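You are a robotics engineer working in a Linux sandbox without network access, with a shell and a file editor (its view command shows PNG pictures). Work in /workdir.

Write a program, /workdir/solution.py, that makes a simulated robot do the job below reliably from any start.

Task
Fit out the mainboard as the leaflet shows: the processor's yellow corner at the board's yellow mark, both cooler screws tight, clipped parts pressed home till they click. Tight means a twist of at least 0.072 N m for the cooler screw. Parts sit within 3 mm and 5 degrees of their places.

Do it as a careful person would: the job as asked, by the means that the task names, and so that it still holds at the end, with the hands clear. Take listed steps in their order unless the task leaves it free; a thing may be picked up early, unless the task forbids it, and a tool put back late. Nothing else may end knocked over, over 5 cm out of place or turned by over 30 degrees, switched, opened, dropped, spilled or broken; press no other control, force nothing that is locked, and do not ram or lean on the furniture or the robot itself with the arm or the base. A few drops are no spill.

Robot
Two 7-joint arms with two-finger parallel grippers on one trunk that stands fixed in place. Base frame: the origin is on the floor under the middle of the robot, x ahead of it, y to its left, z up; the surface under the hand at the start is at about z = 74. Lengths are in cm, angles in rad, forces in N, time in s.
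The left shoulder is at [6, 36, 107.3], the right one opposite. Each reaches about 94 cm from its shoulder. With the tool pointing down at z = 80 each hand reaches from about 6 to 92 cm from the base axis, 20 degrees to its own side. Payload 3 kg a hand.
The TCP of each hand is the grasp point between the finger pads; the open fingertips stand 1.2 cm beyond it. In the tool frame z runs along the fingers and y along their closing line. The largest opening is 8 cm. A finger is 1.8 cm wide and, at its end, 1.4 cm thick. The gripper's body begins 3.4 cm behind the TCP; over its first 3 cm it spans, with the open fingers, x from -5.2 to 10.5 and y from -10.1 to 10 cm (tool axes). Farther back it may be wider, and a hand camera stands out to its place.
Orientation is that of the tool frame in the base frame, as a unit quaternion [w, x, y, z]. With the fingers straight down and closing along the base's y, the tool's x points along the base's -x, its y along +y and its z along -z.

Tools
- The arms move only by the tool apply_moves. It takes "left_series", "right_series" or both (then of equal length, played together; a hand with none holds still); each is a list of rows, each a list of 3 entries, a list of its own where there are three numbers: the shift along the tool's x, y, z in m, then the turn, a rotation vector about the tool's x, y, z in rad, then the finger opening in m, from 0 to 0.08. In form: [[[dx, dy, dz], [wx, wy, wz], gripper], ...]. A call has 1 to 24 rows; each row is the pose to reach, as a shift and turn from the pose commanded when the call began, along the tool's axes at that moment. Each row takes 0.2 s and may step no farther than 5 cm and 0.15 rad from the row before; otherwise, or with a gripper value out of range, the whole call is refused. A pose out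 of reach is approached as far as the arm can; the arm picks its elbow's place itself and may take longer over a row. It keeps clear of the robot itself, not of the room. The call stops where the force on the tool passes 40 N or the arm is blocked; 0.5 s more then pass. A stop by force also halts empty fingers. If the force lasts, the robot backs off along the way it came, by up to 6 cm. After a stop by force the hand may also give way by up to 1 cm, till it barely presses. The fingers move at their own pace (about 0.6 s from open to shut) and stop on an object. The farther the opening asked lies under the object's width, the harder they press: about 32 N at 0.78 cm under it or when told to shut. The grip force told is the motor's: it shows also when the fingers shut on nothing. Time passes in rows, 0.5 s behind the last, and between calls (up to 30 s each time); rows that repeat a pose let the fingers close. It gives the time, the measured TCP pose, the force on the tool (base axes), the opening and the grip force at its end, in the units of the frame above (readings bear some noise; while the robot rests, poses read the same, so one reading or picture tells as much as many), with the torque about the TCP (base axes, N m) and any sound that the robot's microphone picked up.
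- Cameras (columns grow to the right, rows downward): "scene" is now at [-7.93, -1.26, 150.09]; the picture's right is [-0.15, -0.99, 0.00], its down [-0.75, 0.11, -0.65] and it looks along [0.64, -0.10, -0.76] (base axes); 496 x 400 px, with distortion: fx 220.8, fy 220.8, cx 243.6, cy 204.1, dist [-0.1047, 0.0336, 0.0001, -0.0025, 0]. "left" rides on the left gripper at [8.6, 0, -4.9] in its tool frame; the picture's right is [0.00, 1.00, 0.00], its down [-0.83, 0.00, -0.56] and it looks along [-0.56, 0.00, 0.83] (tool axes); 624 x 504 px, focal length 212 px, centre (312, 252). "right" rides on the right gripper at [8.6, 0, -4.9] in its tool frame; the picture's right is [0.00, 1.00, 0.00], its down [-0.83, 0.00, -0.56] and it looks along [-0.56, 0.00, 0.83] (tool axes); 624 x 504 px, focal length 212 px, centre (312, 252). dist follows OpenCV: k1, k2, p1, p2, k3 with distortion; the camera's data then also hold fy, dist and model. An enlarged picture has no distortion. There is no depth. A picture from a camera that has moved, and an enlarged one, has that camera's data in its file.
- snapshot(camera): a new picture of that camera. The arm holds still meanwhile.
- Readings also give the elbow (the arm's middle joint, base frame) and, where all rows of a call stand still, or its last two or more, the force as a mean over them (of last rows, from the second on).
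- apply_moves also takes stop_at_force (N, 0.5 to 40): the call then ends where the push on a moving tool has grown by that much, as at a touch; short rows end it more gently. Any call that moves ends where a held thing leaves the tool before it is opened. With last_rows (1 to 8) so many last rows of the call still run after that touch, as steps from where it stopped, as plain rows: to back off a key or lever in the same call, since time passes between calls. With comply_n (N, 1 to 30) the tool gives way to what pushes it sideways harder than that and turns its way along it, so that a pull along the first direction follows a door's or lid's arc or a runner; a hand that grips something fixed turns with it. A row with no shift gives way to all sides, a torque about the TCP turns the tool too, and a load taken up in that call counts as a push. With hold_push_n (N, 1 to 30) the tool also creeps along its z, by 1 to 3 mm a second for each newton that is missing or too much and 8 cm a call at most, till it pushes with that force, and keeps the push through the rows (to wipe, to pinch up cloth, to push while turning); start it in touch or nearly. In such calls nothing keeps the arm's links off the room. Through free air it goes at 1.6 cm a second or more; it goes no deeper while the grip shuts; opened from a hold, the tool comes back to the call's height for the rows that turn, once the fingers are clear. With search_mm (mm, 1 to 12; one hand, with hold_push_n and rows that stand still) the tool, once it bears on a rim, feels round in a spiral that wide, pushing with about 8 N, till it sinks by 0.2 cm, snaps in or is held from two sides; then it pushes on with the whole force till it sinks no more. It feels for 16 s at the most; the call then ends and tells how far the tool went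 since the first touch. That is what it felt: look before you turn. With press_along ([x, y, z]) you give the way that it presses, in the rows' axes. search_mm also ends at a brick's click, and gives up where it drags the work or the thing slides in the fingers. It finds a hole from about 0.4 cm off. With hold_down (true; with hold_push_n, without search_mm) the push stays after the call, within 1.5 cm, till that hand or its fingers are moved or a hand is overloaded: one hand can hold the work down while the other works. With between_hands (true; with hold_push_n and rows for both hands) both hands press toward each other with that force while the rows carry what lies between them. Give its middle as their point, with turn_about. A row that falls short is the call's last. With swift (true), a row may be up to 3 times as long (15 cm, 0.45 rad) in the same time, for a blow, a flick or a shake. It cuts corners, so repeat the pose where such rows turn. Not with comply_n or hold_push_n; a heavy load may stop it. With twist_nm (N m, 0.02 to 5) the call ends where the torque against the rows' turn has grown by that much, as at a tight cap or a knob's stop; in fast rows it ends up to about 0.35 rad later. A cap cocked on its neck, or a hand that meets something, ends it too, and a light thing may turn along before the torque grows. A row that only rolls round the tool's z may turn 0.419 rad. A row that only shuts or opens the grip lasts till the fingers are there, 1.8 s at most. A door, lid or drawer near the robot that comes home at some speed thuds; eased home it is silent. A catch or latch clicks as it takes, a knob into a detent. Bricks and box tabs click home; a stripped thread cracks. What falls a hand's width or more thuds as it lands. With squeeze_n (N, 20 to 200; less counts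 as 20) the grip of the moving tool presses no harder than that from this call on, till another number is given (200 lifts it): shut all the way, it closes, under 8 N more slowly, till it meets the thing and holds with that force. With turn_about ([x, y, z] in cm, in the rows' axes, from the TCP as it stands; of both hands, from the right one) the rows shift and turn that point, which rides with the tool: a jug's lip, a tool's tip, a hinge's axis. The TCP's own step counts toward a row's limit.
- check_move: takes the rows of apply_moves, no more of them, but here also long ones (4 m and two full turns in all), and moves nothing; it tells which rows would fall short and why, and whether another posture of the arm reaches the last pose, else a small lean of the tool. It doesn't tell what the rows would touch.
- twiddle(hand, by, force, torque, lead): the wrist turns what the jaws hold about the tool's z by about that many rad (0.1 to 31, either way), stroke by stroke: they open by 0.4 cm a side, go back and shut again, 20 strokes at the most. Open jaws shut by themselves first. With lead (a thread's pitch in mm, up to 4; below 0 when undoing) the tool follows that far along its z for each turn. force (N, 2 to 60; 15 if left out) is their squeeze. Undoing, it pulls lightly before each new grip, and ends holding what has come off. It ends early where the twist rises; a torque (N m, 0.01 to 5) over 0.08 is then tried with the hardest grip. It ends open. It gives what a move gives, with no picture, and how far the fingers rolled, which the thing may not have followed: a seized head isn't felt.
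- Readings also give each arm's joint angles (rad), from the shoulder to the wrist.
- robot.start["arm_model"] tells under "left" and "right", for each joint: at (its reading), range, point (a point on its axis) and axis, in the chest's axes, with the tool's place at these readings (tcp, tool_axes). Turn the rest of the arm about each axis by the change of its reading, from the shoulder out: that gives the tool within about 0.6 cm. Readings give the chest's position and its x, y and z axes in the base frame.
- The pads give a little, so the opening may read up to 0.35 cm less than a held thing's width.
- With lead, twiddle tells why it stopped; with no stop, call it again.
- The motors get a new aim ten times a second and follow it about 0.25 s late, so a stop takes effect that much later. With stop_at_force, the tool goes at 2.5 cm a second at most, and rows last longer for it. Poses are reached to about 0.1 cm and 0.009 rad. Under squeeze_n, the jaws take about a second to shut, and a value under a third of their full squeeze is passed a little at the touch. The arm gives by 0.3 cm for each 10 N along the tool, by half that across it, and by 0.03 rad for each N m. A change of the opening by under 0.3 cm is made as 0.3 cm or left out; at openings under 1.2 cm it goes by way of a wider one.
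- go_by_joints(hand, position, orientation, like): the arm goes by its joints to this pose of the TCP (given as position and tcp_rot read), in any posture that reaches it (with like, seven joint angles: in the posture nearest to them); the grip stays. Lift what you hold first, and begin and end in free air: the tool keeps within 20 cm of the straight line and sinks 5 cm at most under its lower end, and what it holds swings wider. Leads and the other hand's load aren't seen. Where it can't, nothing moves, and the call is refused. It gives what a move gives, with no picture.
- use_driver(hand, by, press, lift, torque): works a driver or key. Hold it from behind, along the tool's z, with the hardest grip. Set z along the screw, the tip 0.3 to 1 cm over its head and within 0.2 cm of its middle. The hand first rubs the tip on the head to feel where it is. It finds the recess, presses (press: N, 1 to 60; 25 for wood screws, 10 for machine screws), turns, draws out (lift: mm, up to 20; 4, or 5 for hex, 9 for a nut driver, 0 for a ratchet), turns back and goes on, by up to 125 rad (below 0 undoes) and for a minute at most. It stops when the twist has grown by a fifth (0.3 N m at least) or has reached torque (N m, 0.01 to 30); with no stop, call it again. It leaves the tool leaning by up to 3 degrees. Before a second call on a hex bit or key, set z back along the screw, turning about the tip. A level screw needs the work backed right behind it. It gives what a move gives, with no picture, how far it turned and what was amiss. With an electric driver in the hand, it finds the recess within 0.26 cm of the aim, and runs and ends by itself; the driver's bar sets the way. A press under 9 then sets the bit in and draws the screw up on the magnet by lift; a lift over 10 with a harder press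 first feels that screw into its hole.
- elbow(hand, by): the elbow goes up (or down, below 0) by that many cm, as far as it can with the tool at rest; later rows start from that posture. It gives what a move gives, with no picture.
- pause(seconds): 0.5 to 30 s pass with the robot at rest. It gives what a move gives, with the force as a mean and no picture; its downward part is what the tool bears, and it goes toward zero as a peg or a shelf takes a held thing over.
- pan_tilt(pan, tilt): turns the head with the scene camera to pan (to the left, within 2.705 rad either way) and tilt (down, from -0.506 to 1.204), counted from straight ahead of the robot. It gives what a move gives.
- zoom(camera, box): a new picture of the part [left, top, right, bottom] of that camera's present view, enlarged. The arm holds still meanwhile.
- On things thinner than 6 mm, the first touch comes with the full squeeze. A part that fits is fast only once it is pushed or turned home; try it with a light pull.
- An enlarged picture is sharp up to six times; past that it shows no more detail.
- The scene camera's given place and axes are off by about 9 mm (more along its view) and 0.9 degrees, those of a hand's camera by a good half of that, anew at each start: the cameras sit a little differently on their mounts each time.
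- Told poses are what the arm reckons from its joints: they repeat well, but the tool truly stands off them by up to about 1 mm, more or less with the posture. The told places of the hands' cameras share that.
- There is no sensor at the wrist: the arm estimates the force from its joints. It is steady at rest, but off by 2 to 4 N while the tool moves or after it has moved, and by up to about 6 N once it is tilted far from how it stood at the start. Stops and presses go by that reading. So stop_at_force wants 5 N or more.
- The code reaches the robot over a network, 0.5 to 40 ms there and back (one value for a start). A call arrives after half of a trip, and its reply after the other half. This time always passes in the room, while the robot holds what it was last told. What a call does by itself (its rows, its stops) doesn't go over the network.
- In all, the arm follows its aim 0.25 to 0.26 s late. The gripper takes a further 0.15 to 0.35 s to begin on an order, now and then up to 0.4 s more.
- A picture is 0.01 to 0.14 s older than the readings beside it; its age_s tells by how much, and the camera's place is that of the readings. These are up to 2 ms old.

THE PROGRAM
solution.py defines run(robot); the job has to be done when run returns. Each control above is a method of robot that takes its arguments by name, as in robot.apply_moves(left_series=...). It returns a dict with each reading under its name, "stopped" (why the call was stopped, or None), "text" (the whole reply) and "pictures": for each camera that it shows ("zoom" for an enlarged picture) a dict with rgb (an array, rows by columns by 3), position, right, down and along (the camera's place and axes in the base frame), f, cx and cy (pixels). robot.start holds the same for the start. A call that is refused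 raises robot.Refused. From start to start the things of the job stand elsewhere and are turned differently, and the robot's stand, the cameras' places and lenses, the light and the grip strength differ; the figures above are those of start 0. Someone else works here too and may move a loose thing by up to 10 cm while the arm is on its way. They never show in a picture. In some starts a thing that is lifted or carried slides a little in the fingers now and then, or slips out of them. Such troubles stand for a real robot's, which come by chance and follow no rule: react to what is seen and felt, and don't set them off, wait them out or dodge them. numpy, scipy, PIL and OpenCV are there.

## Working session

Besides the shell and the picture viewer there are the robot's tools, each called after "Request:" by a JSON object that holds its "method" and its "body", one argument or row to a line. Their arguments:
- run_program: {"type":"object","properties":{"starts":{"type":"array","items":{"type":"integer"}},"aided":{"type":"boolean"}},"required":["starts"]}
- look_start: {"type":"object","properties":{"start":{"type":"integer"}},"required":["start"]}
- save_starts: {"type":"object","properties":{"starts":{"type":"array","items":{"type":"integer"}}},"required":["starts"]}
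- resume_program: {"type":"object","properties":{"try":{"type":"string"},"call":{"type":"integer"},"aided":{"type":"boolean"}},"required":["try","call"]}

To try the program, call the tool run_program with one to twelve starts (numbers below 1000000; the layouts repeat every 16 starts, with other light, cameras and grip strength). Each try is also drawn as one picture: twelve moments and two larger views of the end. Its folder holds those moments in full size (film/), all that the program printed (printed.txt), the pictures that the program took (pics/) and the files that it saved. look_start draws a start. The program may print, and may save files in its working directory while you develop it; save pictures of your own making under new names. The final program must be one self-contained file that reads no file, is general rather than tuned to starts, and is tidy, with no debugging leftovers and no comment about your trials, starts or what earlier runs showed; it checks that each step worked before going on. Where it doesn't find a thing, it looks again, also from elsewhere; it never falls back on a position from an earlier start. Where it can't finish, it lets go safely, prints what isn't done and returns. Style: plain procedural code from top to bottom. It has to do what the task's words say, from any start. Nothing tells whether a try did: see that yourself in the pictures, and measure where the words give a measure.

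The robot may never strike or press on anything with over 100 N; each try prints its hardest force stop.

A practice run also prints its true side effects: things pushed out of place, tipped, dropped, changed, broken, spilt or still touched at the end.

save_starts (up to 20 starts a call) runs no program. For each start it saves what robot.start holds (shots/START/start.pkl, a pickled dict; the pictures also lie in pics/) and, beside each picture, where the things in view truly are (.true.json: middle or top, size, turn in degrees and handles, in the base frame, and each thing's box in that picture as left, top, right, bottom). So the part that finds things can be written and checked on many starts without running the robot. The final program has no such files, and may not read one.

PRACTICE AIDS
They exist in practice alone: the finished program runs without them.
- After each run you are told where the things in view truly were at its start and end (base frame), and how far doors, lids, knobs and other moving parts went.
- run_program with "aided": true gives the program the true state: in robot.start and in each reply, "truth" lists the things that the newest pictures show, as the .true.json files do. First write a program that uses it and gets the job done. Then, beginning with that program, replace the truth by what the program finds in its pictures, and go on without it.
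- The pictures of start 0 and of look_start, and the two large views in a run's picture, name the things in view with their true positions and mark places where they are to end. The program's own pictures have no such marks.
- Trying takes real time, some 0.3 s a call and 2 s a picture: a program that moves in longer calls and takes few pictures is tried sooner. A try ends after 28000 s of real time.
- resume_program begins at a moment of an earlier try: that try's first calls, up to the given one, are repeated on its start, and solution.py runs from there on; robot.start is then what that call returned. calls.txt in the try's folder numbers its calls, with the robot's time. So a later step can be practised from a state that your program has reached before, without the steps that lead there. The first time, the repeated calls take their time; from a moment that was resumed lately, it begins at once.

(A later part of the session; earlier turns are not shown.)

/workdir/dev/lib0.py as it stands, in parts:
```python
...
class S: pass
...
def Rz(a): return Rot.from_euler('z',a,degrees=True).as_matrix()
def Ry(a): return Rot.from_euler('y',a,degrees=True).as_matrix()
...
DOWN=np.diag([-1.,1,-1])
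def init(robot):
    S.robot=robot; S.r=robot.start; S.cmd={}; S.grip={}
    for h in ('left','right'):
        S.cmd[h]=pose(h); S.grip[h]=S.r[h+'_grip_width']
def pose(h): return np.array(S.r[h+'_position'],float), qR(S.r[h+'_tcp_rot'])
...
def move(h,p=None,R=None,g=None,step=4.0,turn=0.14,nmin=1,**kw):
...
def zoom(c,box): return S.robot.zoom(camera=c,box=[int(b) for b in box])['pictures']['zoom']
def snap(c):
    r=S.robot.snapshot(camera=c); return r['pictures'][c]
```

Request:
{"method": "run_program", "body": {
  "starts": [0]
}}

```text
start 0: the program ran to its end; ended at 6 s after 9 calls; force stops 0; side effects: none; picture: runs/004_start0/film.png
truly, at the start (base frame, cm): bare mainboard middle [58.6, -14.3, 76.1], turned 173.0 degrees; processor middle [49.0, 10.0, 75.7], turned -98.0 degrees; socket frame middle [48.8, 25.1, 74.4], turned 145.0 degrees; processor cooler middle [77.3, 13.7, 75.8], turned 142.0 degrees; tall regulator heat sink middle [58.9, 24.4, 75.1], turned 93.0 degrees; low regulator heat sink middle [58.6, 15.9, 74.7], turned 134.0 degrees; chipset heat sink middle [50.0, 34.4, 74.6], turned -69.0 degrees; drive heat sink middle [65.2, 15.9, 74.5], turned -102.0 degrees; cooler screw middle [58.1, 9.4, 74.4], turned 166.0 degrees; cooler screw middle [48.7, 1.4, 74.4], turned -116.0 degrees; cooler fan middle [73.0, 31.4, 74.7], turned 85.0 degrees; memory stick middle [48.7, -44.0, 76.3], turned -171.0 degrees; memory stick middle [53.1, -43.4, 76.3], turned -171.0 degrees; video card middle [64.0, -52.2, 75.6], turned -22.0 degrees; network card middle [59.1, -43.0, 77.6], turned -81.0 degrees; processor rest middle [49.0, 10.0, 74.7], turned -98.0 degrees
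truly, at the end (base frame, cm): bare mainboard middle [58.6, -14.3, 76.1], turned 173.0 degrees; processor middle [49.0, 10.0, 75.7], turned -98.0 degrees; socket frame middle [48.8, 25.1, 74.4], turned 145.0 degrees; processor cooler middle [77.3, 13.7, 75.8], turned 142.0 degrees; tall regulator heat sink middle [58.9, 24.4, 75.1], turned 93.0 degrees; low regulator heat sink middle [58.6, 15.9, 74.7], turned 134.0 degrees; chipset heat sink middle [50.0, 34.4, 74.6], turned -69.0 degrees; drive heat sink middle [65.2, 15.9, 74.5], turned -102.0 degrees; cooler screw middle [58.1, 9.4, 74.4], turned 166.0 degrees; cooler screw middle [48.7, 1.4, 74.4], turned -116.0 degrees; cooler fan middle [73.0, 31.4, 74.7], turned 85.0 degrees; memory stick middle [48.7, -44.0, 76.3], turned -171.0 degrees; memory stick middle [53.1, -43.4, 76.3], turned -171.0 degrees; video card middle [64.0, -52.2, 75.6], turned -22.0 degrees; network card middle [59.1, -43.0, 77.6], turned -81.0 degrees; card holder middle [59.2, -43.4, 75.4], turned -81.0 degrees
time_s: 3.2
left_position: [44.97, 34.95, 105.03]
left_tcp_rot: [0.0, 0.0, 1.0, 0.0]
left_force: [0.8, 0.1, 1.5]
left_wrist_torque: [-0.07, -0.05, -0.04]
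left_grip_width: 8.0
left_gripper_force: 0.0
left_joint angles: [0.176, -0.466, -0.143, 2.595, -0.077, 1.011, 0.089]
left_elbow: [-0.59, 38.41, 139.19]
right_position: [62.01, -7.97, 107.95]
right_tcp_rot: [0.129, -0.001, 0.992, -0.001]
right_force: [-1.0, 0.0, 0.7]
right_wrist_torque: [-0.02, -0.21, 0.09]
right_grip_width: 8.0
right_gripper_force: 0.0
right_joint angles: [0.278, 0.12, 0.22, 1.963, -0.202, 0.843, 0.611]
right_elbow: [16.9, -30.98, 137.7]
right joints allow a turn about the tool's z of: [1.396, -4.189]
chest position: [0.01, 0.0, 107.31]
chest axes: [[1.0, 0.0, -0.0001], [0.0, 1.0, 0.0001], [0.0001, -0.0001, 1.0]]
head pan, tilt: [-0.148, 0.867]
dict_keys([])
```

```bash
cd /workdir; ls runs/004_start0/pics; python3 -c "
from PIL import Image
import glob
f=sorted(glob.glob('runs/004_start0/pics/*zoom.png'))
ims=[Image.open(x) for x in f]
w,h=ims[0].size
M=Image.new('RGB',(2*w,2*h))
for i in range(4): M.paste(ims[i],((i%2)*w,(i//2)*h))
M.save('/tmp/a.png')
"
```

```text
000_left.json
000_left.png
000_right.json
000_right.png
000_scene.json
000_scene.png
003_right.json
003_right.png
006_zoom.json
006_zoom.png
007_zoom.json
007_zoom.png
008_zoom.json
008_zoom.png
009_zoom.json
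009_zoom.png
010_zoom.json
010_zoom.png
```

View /tmp/a.png

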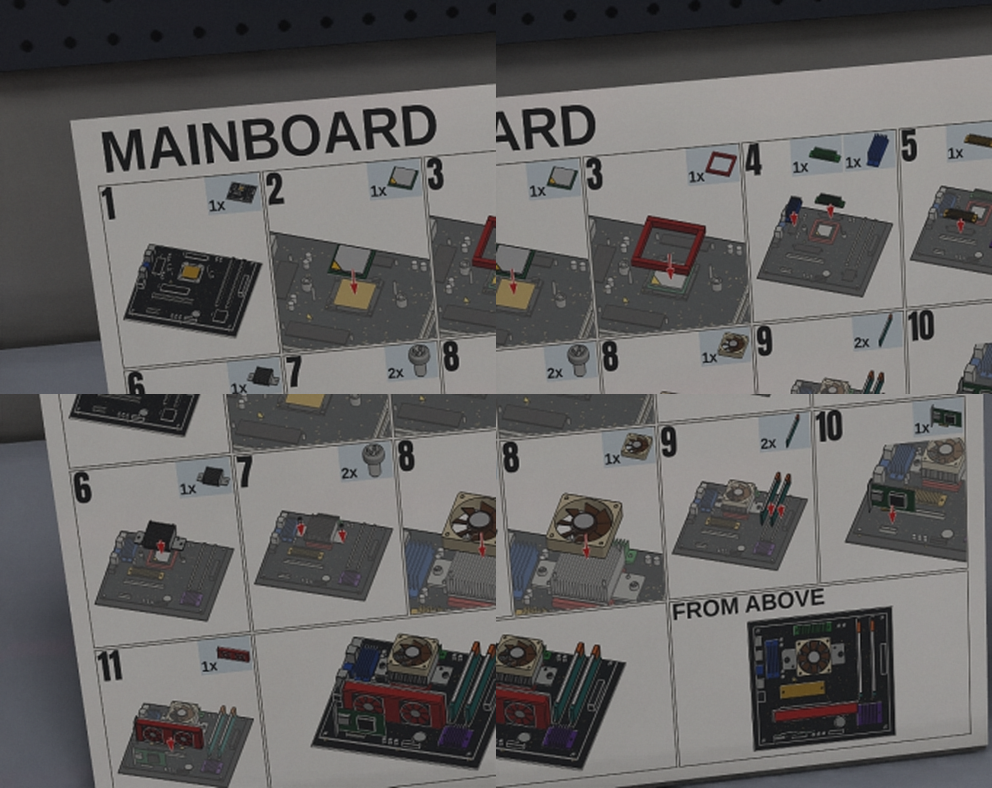

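```bash
cd /workdir/dev; cat >> lib0.py <<'E'
CAMP=np.array([8.6,0,-4.9]); CAMA=np.array([-0.563,0,0.8264])
def proj(c,P):
    d=np.asarray(P,float)-c['position']; z=d@c['along']
    return np.stack([c['cx']+c['f']*(d@c['right'])/z,c['cy']+c['f']*(d@c['down'])/z],-1)
def ray(c,uv):
    uv=np.asarray(uv,float)
    return c['along']+((uv[...,0:1]-c['cx'])*c['right']+(uv[...,1:2]-c['cy'])*c['down'])/c['f']
def onz(c,uv,z):
    d=ray(c,uv); return c['position']+d*((z-c['position'][2])/d[...,2:3])
def handcam(h):
    p,R=pose(h)
    return dict(position=p+R@CAMP,right=R@[0,1,0],down=R@[-0.8264,0,-0.563],along=R@CAMA,f=212.2,cx=312,cy=252)
def zoom_at(h,P,half):
    c=handcam(h); u,v=proj(c,P); s=half*c['f']/((np.asarray(P)-c['position'])@c['along'])
    s=min(s,250); sx=s*624/504
    u=np.clip(u,sx,624-sx); v=np.clip(v,s,504-s)
    return zoom(h,[u-sx,v-s,u+sx,v+s])
def truth(name,r=None):
    r=r or S.robot.start
    T=r['truth']; T=T['things'] if isinstance(T,dict) else T
    return [t for t in T if t['name']==name]
E
python3 - <<'E'
import json,numpy as np
exec(open('lib0.py').read())
def L(f):
    c=json.load(open(f)); return {k:np.array(v) for k,v in c.items()}
c=L('../runs/003_start0/pics/000_right.json')
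print(onz(c,[[241,286],[440,287]],74))
def tri(obs):
    A=np.zeros((3,3));b=np.zeros(3)
    for c,uv in obs:
        d=ray(c,uv);d/=np.linalg.norm(d);M=np.eye(3)-np.outer(d,d);A+=M;b+=M@c['position']
    return np.linalg.solve(A,b)
s=L('../runs/004_start0/pics/006_zoom.json')
print(tri([(s,[71,121]),(c,[495,478])]))
s=L('../runs/003_start0/pics/006_zoom.json')
print(tri([(s,[228,85]),(c,[85,420])]))
print(onz(s,[[135,228],[232,207]],74))
E
```

```text
[[ 77.16159371 -39.05360856  74.        ]
 [ 77.40141985   4.97675591  74.        ]]
[ 88.52870285   3.50789474 100.94639937]
[ 78.89076933 -53.18691289  97.98679098]
[[ 77.11330261 -42.99963629  74.        ]
 [ 80.05308816 -61.5648716   74.        ]]
```

```bash
cd /workdir/dev; cat > e1.py <<'E'
def campose(target,dist,R,updeg=15):
    a=R@(Ry(updeg)@CAMA) 
    a=R@np.array([-np.sin(np.radians(34.3-updeg)),0,np.cos(np.radians(34.3-updeg))])
    return np.asarray(target)-dist*a-R@CAMP
def run(robot):
    init(robot)
    move('left',[45,35,105])
    R=Ry(-50)@DOWN
    def leaf(u,v): # u 0..1 left to right, v 0..1 top to bottom
        return np.array([88.5-11.2*v,4.5-43.5*u,101-27*v])
    for us in ([0.12,0.31],[0.5,0.69,0.88]):
        T=leaf(np.mean(us),0.45)
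        p=T-26*np.array([0.92,0,-0.38])-R@CAMP+[0,0,4]
        r=move('right',p,R); print(r['right_position'],p)
        for u in us:
            for v in (0.26,0.55,0.83):
                zoom_at('right',leaf(u,v),4.6)
    zoom_at('right',leaf(0.5,0.83),6)
    zoom_at('right',leaf(0.78,0.83),5)
    R=Ry(-40)@DOWN
    move('right',[58,-45,100],R)
    zoom_at('right',[80,-53,86],15)
    zoom_at('right',[80,-53,84],7)
    R=Ry(25)@DOWN
    move('right',[62,-14,98],R)
    snap('right')
    zoom_at('right',[58.6,-14.3,75],14)
E
cat lib0.py e1.py > ../solution.py
```

```text
(no output)
```

Request:
{"method": "run_program", "body": {
  "starts": [0]
}}

```text
start 0: the program ran to its end; ended at 12 s after 26 calls; force stops 0; side effects: none; picture: runs/005_start0/film.png
truly, at the start (base frame, cm): bare mainboard middle [58.6, -14.3, 76.1], turned 173.0 degrees; processor middle [49.0, 10.0, 75.7], turned -98.0 degrees; socket frame middle [48.8, 25.1, 74.4], turned 145.0 degrees; processor cooler middle [77.3, 13.7, 75.8], turned 142.0 degrees; tall regulator heat sink middle [58.9, 24.4, 75.1], turned 93.0 degrees; low regulator heat sink middle [58.6, 15.9, 74.7], turned 134.0 degrees; chipset heat sink middle [50.0, 34.4, 74.6], turned -69.0 degrees; drive heat sink middle [65.2, 15.9, 74.5], turned -102.0 degrees; cooler screw middle [58.1, 9.4, 74.4], turned 166.0 degrees; cooler screw middle [48.7, 1.4, 74.4], turned -116.0 degrees; cooler fan middle [73.0, 31.4, 74.7], turned 85.0 degrees; memory stick middle [48.7, -44.0, 76.3], turned -171.0 degrees; memory stick middle [53.1, -43.4, 76.3], turned -171.0 degrees; video card middle [64.0, -52.2, 75.6], turned -22.0 degrees; network card middle [59.1, -43.0, 77.6], turned -81.0 degrees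; processor rest middle [49.0, 10.0, 74.7], turned -98.0 degrees
truly, at the end (base frame, cm): bare mainboard middle [58.6, -14.3, 76.1], turned 173.0 degrees; processor middle [49.0, 10.0, 75.7], turned -98.0 degrees; socket frame middle [48.8, 25.1, 74.4], turned 145.0 degrees; processor cooler middle [77.3, 13.7, 75.8], turned 142.0 degrees; tall regulator heat sink middle [58.9, 24.4, 75.1], turned 93.0 degrees; low regulator heat sink middle [58.6, 15.9, 74.7], turned 134.0 degrees; chipset heat sink middle [50.0, 34.4, 74.6], turned -69.0 degrees; drive heat sink middle [65.2, 15.9, 74.5], turned -102.0 degrees; cooler screw middle [58.1, 9.4, 74.4], turned 166.0 degrees; cooler screw middle [48.7, 1.4, 74.4], turned -116.0 degrees; cooler fan middle [73.0, 31.4, 74.7], turned 85.0 degrees; memory stick middle [48.7, -44.0, 76.3], turned -171.0 degrees; memory stick middle [53.1, -43.4, 76.3], turned -171.0 degrees; video card middle [64.0, -52.2, 75.6], turned -22.0 degrees; network card middle [59.1, -43.0, 77.6], turned -81.0 degrees; leaflet middle [85.6, -17.8, 87.3], turned -90.0 degrees
[68.8, -4.9, 106.22] [ 68.82159121  -4.8525     106.16832292]
[68.77, -25.56, 106.19] [ 68.82159121 -25.515      106.16832292]
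```

```bash
cd /workdir; cat > dev/mont.py <<'E'
import sys,glob
from PIL import Image, ImageDraw
import os
out=sys.argv[1]; cols=int(sys.argv[2]); sc=float(sys.argv[3]); f=sys.argv[4:]
ims=[Image.open(x).convert('RGB') for x in f]
w=int(max(i.size[0] for i in ims)*sc);h=int(max(i.size[1] for i in ims)*sc)
rows=(len(ims)+cols-1)//cols
M=Image.new('RGB',(cols*w,rows*h))
for i,im in enumerate(ims):
    im=im.resize((int(im.size[0]*sc),int(im.size[1]*sc)),Image.LANCZOS)
    if os.environ.get('ROT'): im=im.rotate(180)
    if os.environ.get('GAM'):
        g=float(os.environ['GAM']); im=im.point(lambda v:255*(v/255)**g)
    ImageDraw.Draw(im).text((2,2),os.path.basename(f[i])[:-4],fill=(255,255,0))
    M.paste(im,((i%cols)*w,(i//cols)*h))
M.save(out)
E
f=($(ls runs/005_start0/pics/*zoom.png)); echo ${#f[@]}; ROT=1 GAM=0.8 python3 dev/mont.py /tmp/a.png 3 0.8 ${f[0]} ${f[3]} ${f[6]} ${f[9]} ${f[12]} ${f[1]}; ROT=1 GAM=0.8 python3 dev/mont.py /tmp/b.png 3 0.8 ${f[4]} ${f[7]} ${f[10]} ${f[13]} ${f[2]}; ROT=1 GAM=0.7 python3 dev/mont.py /tmp/c.png 2 1 ${f[15]} ${f[16]} ${f[17]} ${f[18]}
```

```text
20
```

View /tmp/a.png

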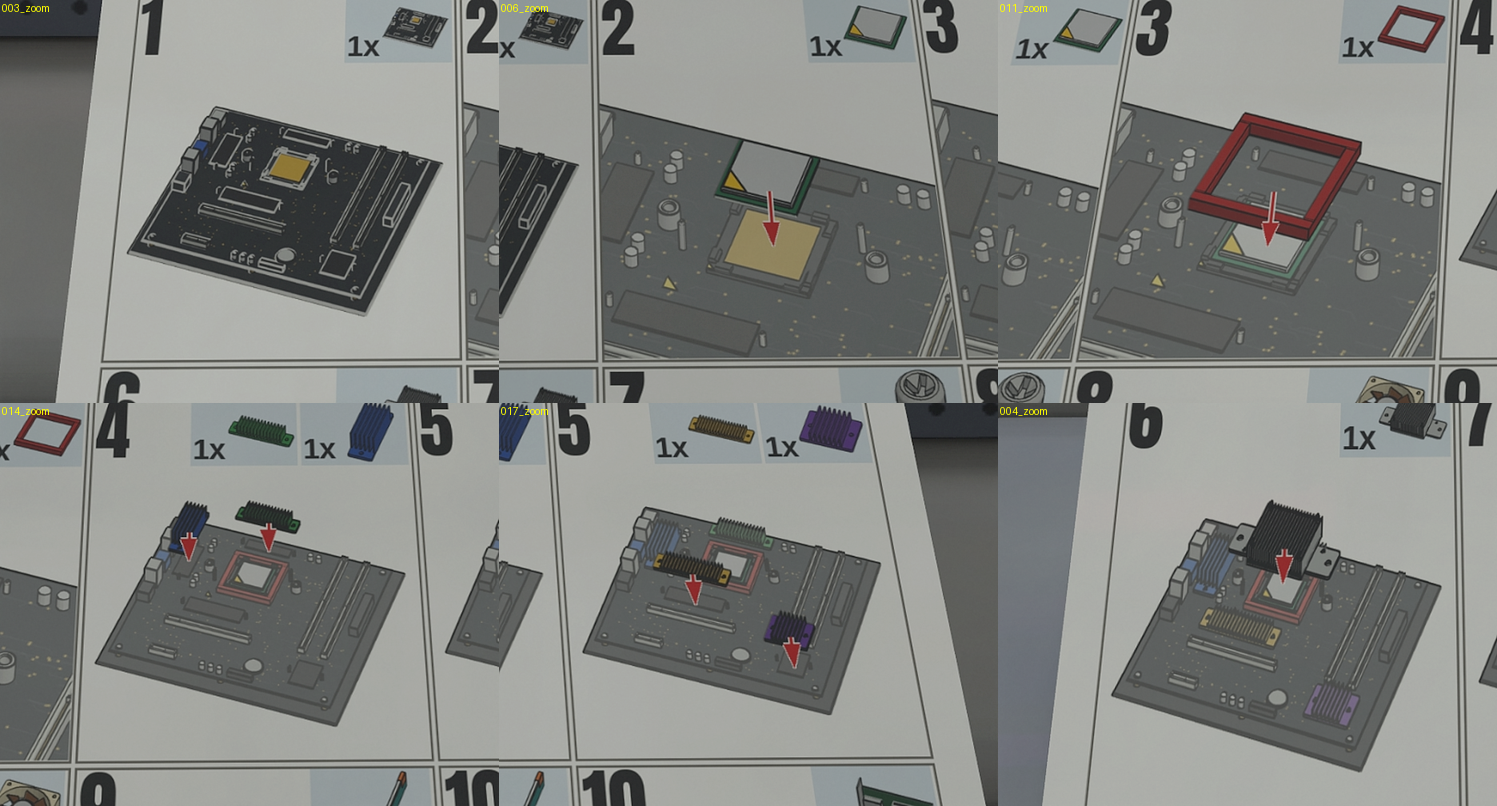

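View /tmp/b.png

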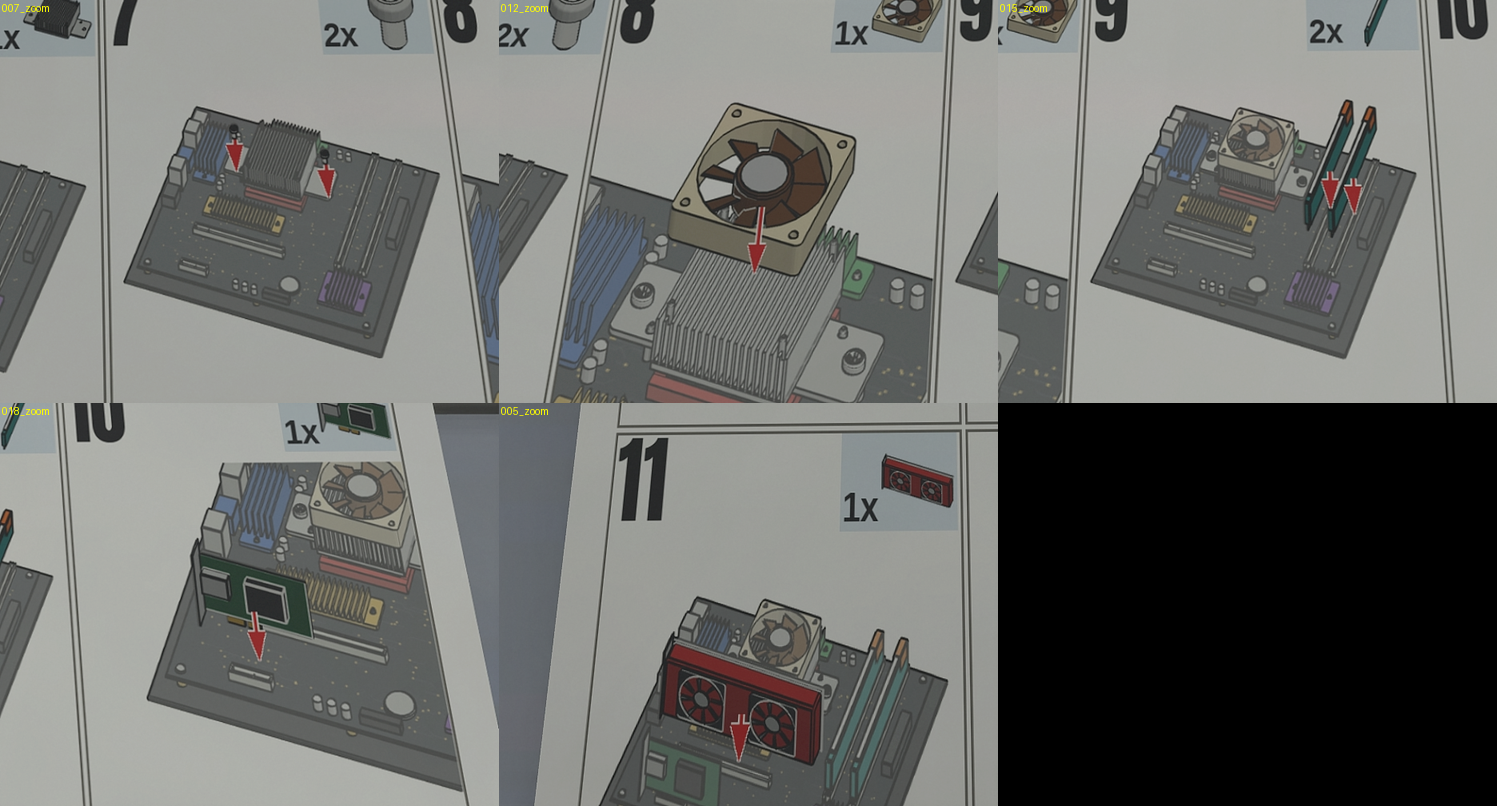

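View /tmp/c.png

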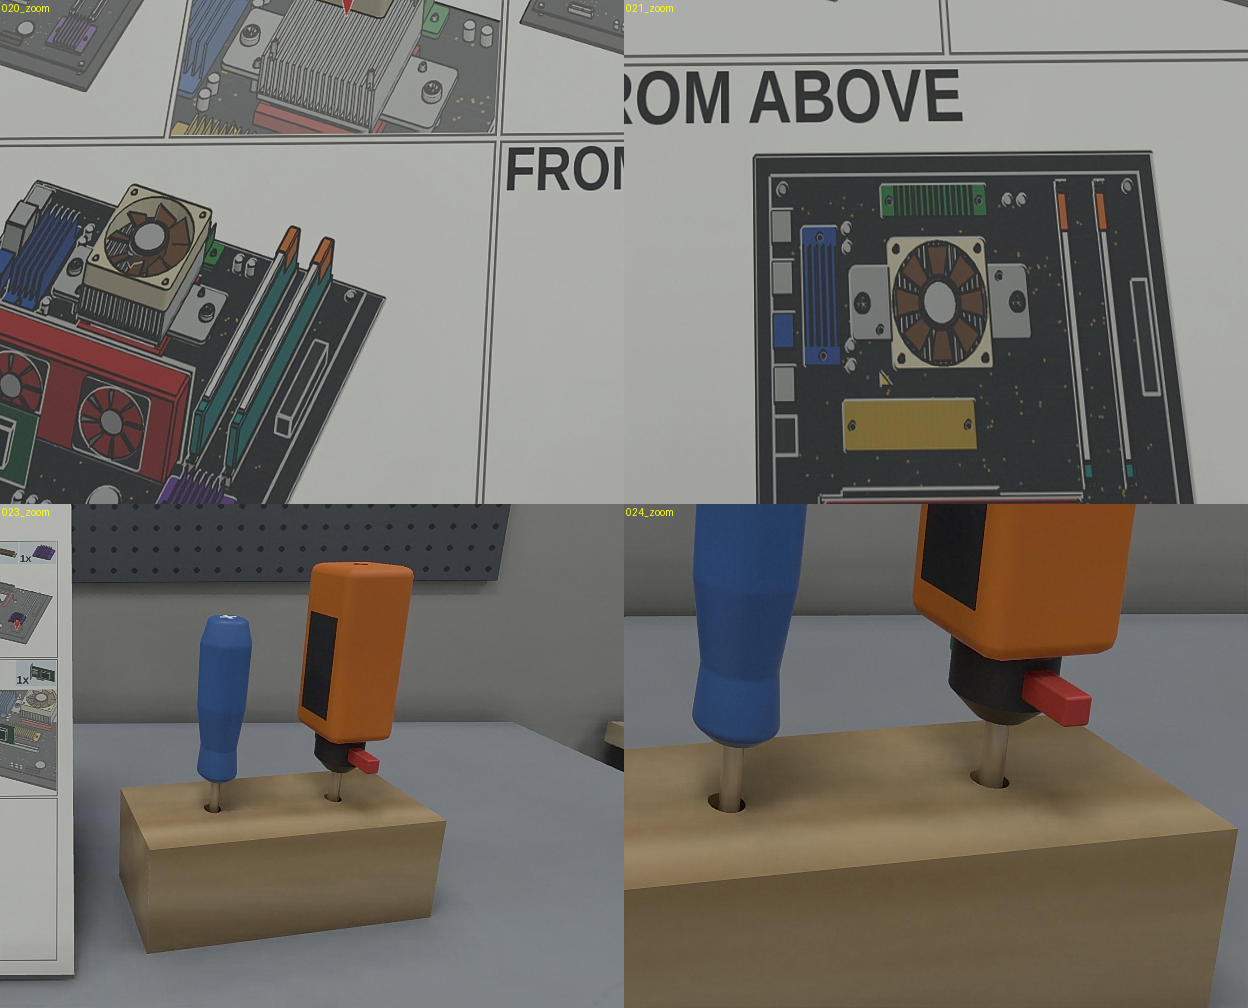

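Request:
{"method": "save_starts", "body": {
  "starts": [16,21,26,32,37,42,1005,100010]
}}

```text
shots/16: start.pkl, pics/000_scene.true.json, pics/000_right.true.json, pics/000_left.true.json
shots/21: start.pkl, pics/000_scene.true.json, pics/000_right.true.json, pics/000_left.true.json
shots/26: start.pkl, pics/000_scene.true.json, pics/000_right.true.json, pics/000_left.true.json
shots/32: start.pkl, pics/000_scene.true.json, pics/000_right.true.json, pics/000_left.true.json
shots/37: start.pkl, pics/000_scene.true.json, pics/000_right.true.json, pics/000_left.true.json
shots/42: start.pkl, pics/000_scene.true.json, pics/000_right.true.json, pics/000_left.true.json
shots/1005: start.pkl, pics/000_scene.true.json, pics/000_right.true.json, pics/000_left.true.json
shots/100010: start.pkl, pics/000_scene.true.json, pics/000_right.true.json, pics/000_left.true.json
```

```bash
cd /workdir; python3 -c "
from PIL import Image
M=Image.new('RGB',(4*400,4*270))
for s in range(16):
    im=Image.open(f'shots/{s}/pics/000_scene.png').crop((130,105,380,274)).resize((400,270),Image.LANCZOS)
    M.paste(im,((s%4)*400,(s//4)*270))
M.save('/tmp/a.png')
"; python3 -c "
import json,glob
for s in [0,16,32,5,21,37,10,26,42,100010,1005,13]:
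    T={}
    for c in ['scene','left','right']:
        d=json.load(open(f'shots/{s}/pics/000_{c}.true.json'))
        for t in d['things']:
            T[(t['name'],tuple(t['centre']))]=t
    print('---',s,[(T[k]['name'][:8],T[k]['centre'],T[k]['yaw'],T[k]['tilt']) for k in sorted(T) if k[0] in ('video card','cooler screw','bare mainboard')])
"
```

```text
--- 0 [('bare mai', [58.6, -14.3, 76.1], 173.0, 0), ('cooler s', [48.7, 1.4, 74.4], -116.0, 75), ('cooler s', [58.1, 9.4, 74.4], 166.0, 75), ('video ca', [64.0, -52.2, 75.6], -22.0, 94)]
--- 16 [('bare mai', [58.6, -14.3, 76.1], 173.0, 0), ('cooler s', [48.7, 1.4, 74.4], -116.0, 75), ('video ca', [64.0, -52.2, 75.6], -22.0, 94)]
--- 32 [('bare mai', [58.6, -14.3, 76.1], 173.0, 0), ('cooler s', [48.7, 1.4, 74.4], -116.0, 75), ('cooler s', [58.1, 9.4, 74.4], 166.0, 75), ('video ca', [64.0, -52.2, 75.6], -22.0, 94)]
--- 5 [('bare mai', [55.7, -10.1, 76.1], 4.0, 0), ('cooler s', [53.9, 6.5, 75.5], -71.0, 0), ('cooler s', [56.3, 16.2, 74.4], 82.0, 75), ('video ca', [61.1, -42.9, 77.0], 76.0, 53)]
--- 21 [('bare mai', [55.7, -10.1, 76.1], 4.0, 0), ('cooler s', [53.9, 6.5, 75.5], -71.0, 0), ('cooler s', [56.3, 16.2, 74.4], 82.0, 75), ('video ca', [61.1, -42.9, 77.0], 76.0, 53)]
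--- 37 [('bare mai', [55.7, -10.1, 76.1], 4.0, 0), ('cooler s', [53.9, 6.5, 75.5], -71.0, 0), ('cooler s', [56.3, 16.2, 74.4], 82.0, 75), ('video ca', [61.1, -42.9, 77.0], 76.0, 53)]
--- 10 [('bare mai', [52.6, -13.8, 76.1], 6.0, 0), ('cooler s', [52.4, 11.2, 74.4], 122.0, 75), ('cooler s', [70.4, -0.4, 74.4], 39.0, 75), ('video ca', [50.8, -48.0, 77.4], -179.0, 26)]
--- 26 [('bare mai', [52.7, -13.8, 76.1], 6.0, 0), ('cooler s', [52.4, 11.2, 74.4], 122.0, 75), ('video ca', [50.8, -48.0, 77.4], -179.0, 26)]
--- 42 [('bare mai', [52.6, -13.8, 76.1], 6.0, 0), ('cooler s', [52.4, 11.2, 74.4], 122.0, 75), ('video ca', [50.8, -48.0, 77.4], -179.0, 26)]
--- 100010 [('bare mai', [52.6, -13.8, 76.1], 6.0, 0), ('cooler s', [70.4, -0.4, 74.4], 39.0, 75), ('video ca', [50.8, -48.0, 77.4], -179.0, 26)]
--- 1005 [('bare mai', [64.4, -10.0, 76.1], 5.0, 0), ('cooler s', [58.2, 16.1, 74.4], 84.0, 75), ('video ca', [74.6, -32.3, 75.5], 51.0, 93)]
--- 13 [('bare mai', [64.4, -10.0, 76.1], 5.0, 0), ('cooler s', [58.2, 16.1, 74.4], 84.0, 75), ('cooler s', [61.5, 17.7, 74.4], 105.0, 75), ('video ca', [74.6, -32.3, 75.5], 51.0, 93)]
```

View /tmp/a.png

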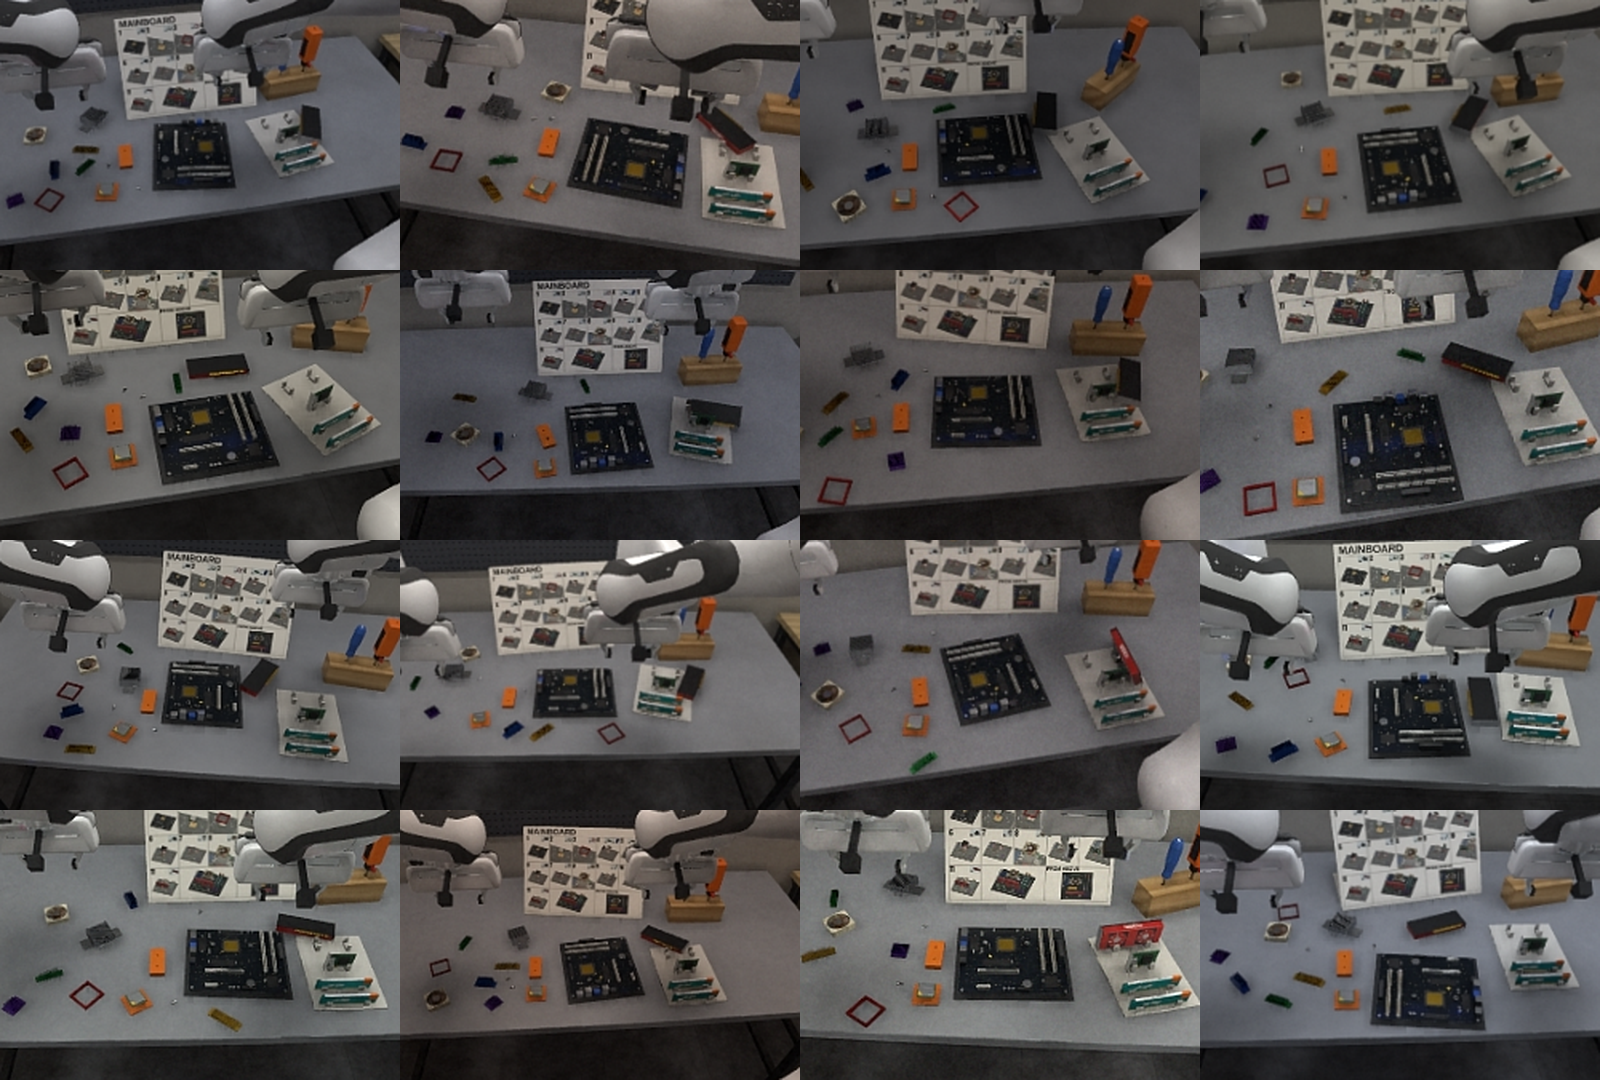

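```bash
cd /workdir/dev; cat >> lib0.py <<'E'
def yawR(a,tilt=0): return Rz(a)@Ry(tilt)@DOWN
def view(h,T,a,hgt,back,half,tilt=0):
    R=yawR(a,tilt); cam=np.asarray(T,float)+Rz(a)@[-back,0,0]+[0,0,hgt]
    r=move(h,cam-R@CAMP,R)
    return zoom_at(h,T,half)
def goyaw(h,a0,a1):
    for a in np.linspace(a0,a1,int(abs(a1-a0)//100)+2)[1:]:
        move(h,None,yawR(a))
LOG=[]
def log(tag,h,c):
    LOG.append(dict(tag=tag,hand=h,cam=c,pose=pose(h),q=S.r[h+'_joint angles'],g=S.r[h+'_grip_width']))
def dump(name='log.pkl'): pickle.dump(LOG,open(name,'wb'))
E
cat > e1.py <<'E'
def run(robot):
    init(robot)
    move('right',[45,-45,105])
    B=np.array([58.6,-14.3,75])
    h='left'
    for a in (0,-60,-120,-170):
        log('board',h,view(h,B,a,26,6,14))
        print(a,S.r['left_joint angles'],S.r['left_position'])
        for d in ([-5,-5],[-5,5],[5,-5],[5,5]):
            T=B+[d[0],d[1],0]
            log('boardz',h,view(h,T,a,16,3 if a in(0,-120) else 9,6))
    goyaw(h,-170,0)
    P={'cpu':[49,10,75.5,3.5],'frame':[48.8,25.1,74.4,4.5],'cooler':[77.3,13.7,75.8,6],'tall':[58.9,24.4,75.1,4],'low':[58.6,15.9,74.7,4],'chip':[50,34.4,74.6,3.3],'drive':[65.2,15.9,74.5,4],'fan':[73,31.4,74.7,4.5],'screw':[48.7,1.4,74.4,2],'block':[59,4,74.5,5]}
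    for a,hg,back in ((0,15,0),(-80,13,12),(30,13,14)):
        for k,v in P.items():
            log(k,h,view(h,v[:3],a,hg,back,v[3]))
    move(h,[45,35,105],DOWN)
    h='right'
    move(h,None,DOWN)
    for a in (0,60,120):
        log('board',h,view(h,B,a,26,6,14))
        print(a,S.r['right_joint angles'],S.r['right_position'])
    goyaw(h,120,0)
    P={'mem':[51,-43.7,76.3,7.5],'net':[59.1,-43,77.6,5],'video':[64,-52.2,75.6,9],'holder':[66,-41,75,7]}
    for a,hg,back in ((0,18,0),(0,17,16),(90,17,15)):
        for k,v in P.items():
            log(k,h,view(h,v[:3],a,hg,back,v[3]))
    dump()
E
cat lib0.py e1.py > ../solution.py
```

```text
(no output)
```

Request:
{"method": "run_program", "body": {
  "starts": [0]
}}

```text
start 0: the program ran to its end; ended at 134 s after 137 calls; force stops 0; side effects: none; picture: runs/007_start0/film.png
truly, at the start (base frame, cm): bare mainboard middle [58.6, -14.3, 76.1], turned 173.0 degrees; processor middle [49.0, 10.0, 75.7], turned -98.0 degrees; socket frame middle [48.8, 25.1, 74.4], turned 145.0 degrees; processor cooler middle [77.3, 13.7, 75.8], turned 142.0 degrees; tall regulator heat sink middle [58.9, 24.4, 75.1], turned 93.0 degrees; low regulator heat sink middle [58.6, 15.9, 74.7], turned 134.0 degrees; chipset heat sink middle [50.0, 34.4, 74.6], turned -69.0 degrees; drive heat sink middle [65.2, 15.9, 74.5], turned -102.0 degrees; cooler screw middle [58.1, 9.4, 74.4], turned 166.0 degrees; cooler screw middle [48.7, 1.4, 74.4], turned -116.0 degrees; cooler fan middle [73.0, 31.4, 74.7], turned 85.0 degrees; memory stick middle [48.7, -44.0, 76.3], turned -171.0 degrees; memory stick middle [53.1, -43.4, 76.3], turned -171.0 degrees; video card middle [64.0, -52.2, 75.6],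 turned -22.0 degrees; network card middle [59.1, -43.0, 77.6], turned -81.0 degrees; processor rest middle [49.0, 10.0, 74.7], turned -98.0 degrees
truly, at the end (base frame, cm): bare mainboard middle [58.6, -14.3, 76.1], turned 173.0 degrees; processor middle [49.0, 10.0, 75.7], turned -98.0 degrees; socket frame middle [48.8, 25.1, 74.4], turned 145.0 degrees; processor cooler middle [77.3, 13.7, 75.8], turned 142.0 degrees; tall regulator heat sink middle [58.9, 24.4, 75.1], turned 93.0 degrees; low regulator heat sink middle [58.6, 15.9, 74.7], turned 134.0 degrees; chipset heat sink middle [50.0, 34.4, 74.6], turned -69.0 degrees; drive heat sink middle [65.2, 15.9, 74.5], turned -102.0 degrees; cooler screw middle [48.7, 1.4, 74.4], turned -116.0 degrees; cooler fan middle [73.0, 31.4, 74.7], turned 85.0 degrees; memory stick middle [48.7, -44.0, 76.3], turned -171.0 degrees; memory stick middle [53.1, -43.4, 76.3], turned -171.0 degrees; video card middle [64.0, -52.2, 75.6], turned -22.0 degrees; network card middle [59.1, -43.0, 77.6], turned -81.0 degrees; card holder middle [59.2, -43.4, 75.4], turned -81.0 degrees; cross screwdriver middle [82.3, -48.0, 84.1], turned -81.0 degrees
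truly, parts that move: way bar (green end pushed in: it drives in; red: o slides from -5 (shut) to 5 (open) mm: 5 at the start, 5 to 5 on the way, 5 at the end
0 [0.62, 0.754, 0.176, 1.241, -0.133, 1.161, 0.803] [61.2, -14.26, 96.15]
-60 [0.463, 0.679, 0.412, 1.419, -0.284, 1.101, -0.127] [57.57, -14.23, 96.2]
-120 [0.311, 0.672, 0.625, 1.513, -0.419, 1.093, -1.073] [54.99, -14.26, 96.17]
-170 [0.143, 0.668, 0.805, 1.621, -0.531, 1.079, -1.871] [53.77, -12.47, 96.15]
0 [0.241, 0.26, 0.136, 2.026, -0.045, 0.857, 0.403] [61.2, -14.39, 96.1]
60 [0.161, 0.26, 0.269, 2.037, -0.094, 0.855, -0.564] [59.89, -12.05, 96.09]
120 [0.051, 0.204, 0.394, 2.128, -0.106, 0.829, -1.59] [57.32, -12.1, 96.11]
```

```bash
cd /workdir; ls runs/ runs/*7_start0
```

```text
runs/:
002_start1
003_start0
004_start0
005_start0
007_start0

runs/007_start0:
calls.txt
film
film.png
log.pkl
pics
printed.txt
solution.py
```

```bash
cd /workdir; cat > dev/ana.py <<'E'
import pickle,numpy as np,cv2
exec(open('/workdir/dev/lib0.py').read())
def load(run): return pickle.load(open(f'/workdir/runs/{run}/log.pkl','rb'))
def mont(ims,cols,out='/tmp/a.png',sc=1,gam=0.7,labels=None):
    h=max(i.shape[0] for i in ims);w=max(i.shape[1] for i in ims)
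    rows=(len(ims)+cols-1)//cols
    M=np.zeros((rows*h,cols*w,3),np.uint8)
    for i,im in enumerate(ims):
        im=(255*(np.clip(im,0,255)/255.)**gam).astype(np.uint8).copy()
        if im.ndim==2: im=np.dstack([im]*3)
        if labels: cv2.putText(im,str(labels[i]),(4,18),0,0.6,(255,255,0),2)
        M[(i//cols)*h:(i//cols)*h+im.shape[0],(i%cols)*w:(i%cols)*w+im.shape[1]]=im
    if sc!=1: M=cv2.resize(M,None,fx=sc,fy=sc,interpolation=cv2.INTER_AREA)
    cv2.imwrite(out,M[...,::-1])
E
python3 - <<'E'
exec(open('/workdir/dev/ana.py').read())
L=load('007_start0')
idx=[0,1,2,6,7,9]
mont([L[i]['cam']['rgb'] for i in idx],3,labels=idx,sc=0.85)
E
```

```text
(no output)
```

View /tmp/a.png

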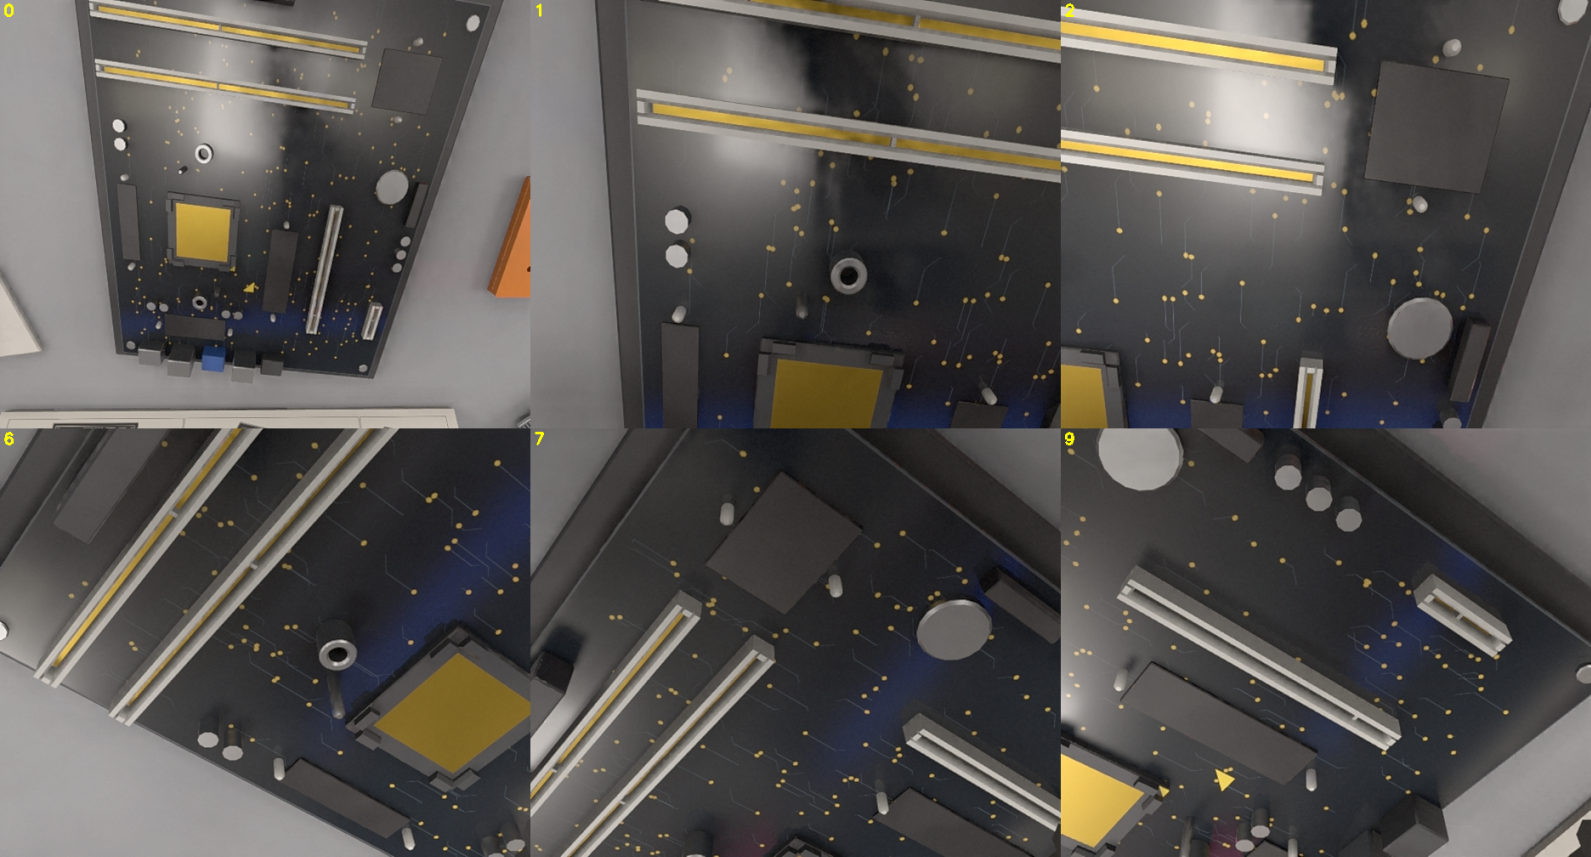

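```bash
cd /workdir; python3 - <<'E'
exec(open('/workdir/dev/ana.py').read())
L=load('007_start0')
for i,l in enumerate(L): print(i,l['tag'],end='; ')
idx=[20,21,22,23,24,25,26,27,28]
mont([L[i]['cam']['rgb'] for i in idx],3,labels=idx,sc=0.75)
idx=[30,31,32,33,34,35,36,37,38]
mont([L[i]['cam']['rgb'] for i in idx],3,labels=idx,sc=0.75,out='/tmp/b.png')
idx=[53,54,55,57,58,59,61,62,63]
mont([L[i]['cam']['rgb'] for i in idx],3,labels=idx,sc=0.75,out='/tmp/c.png')
E
```

```text
0 board; 1 boardz; 2 boardz; 3 boardz; 4 boardz; 5 board; 6 boardz; 7 boardz; 8 boardz; 9 boardz; 10 board; 11 boardz; 12 boardz; 13 boardz; 14 boardz; 15 board; 16 boardz; 17 boardz; 18 boardz; 19 boardz; 20 cpu; 21 frame; 22 cooler; 23 tall; 24 low; 25 chip; 26 drive; 27 fan; 28 screw; 29 block; 30 cpu; 31 frame; 32 cooler; 33 tall; 34 low; 35 chip; 36 drive; 37 fan; 38 screw; 39 block; 40 cpu; 41 frame; 42 cooler; 43 tall; 44 low; 45 chip; 46 drive; 47 fan; 48 screw; 49 block; 50 board; 51 board; 52 board; 53 mem; 54 net; 55 video; 56 holder; 57 mem; 58 net; 59 video; 60 holder; 61 mem; 62 net; 63 video; 64 holder; 
```

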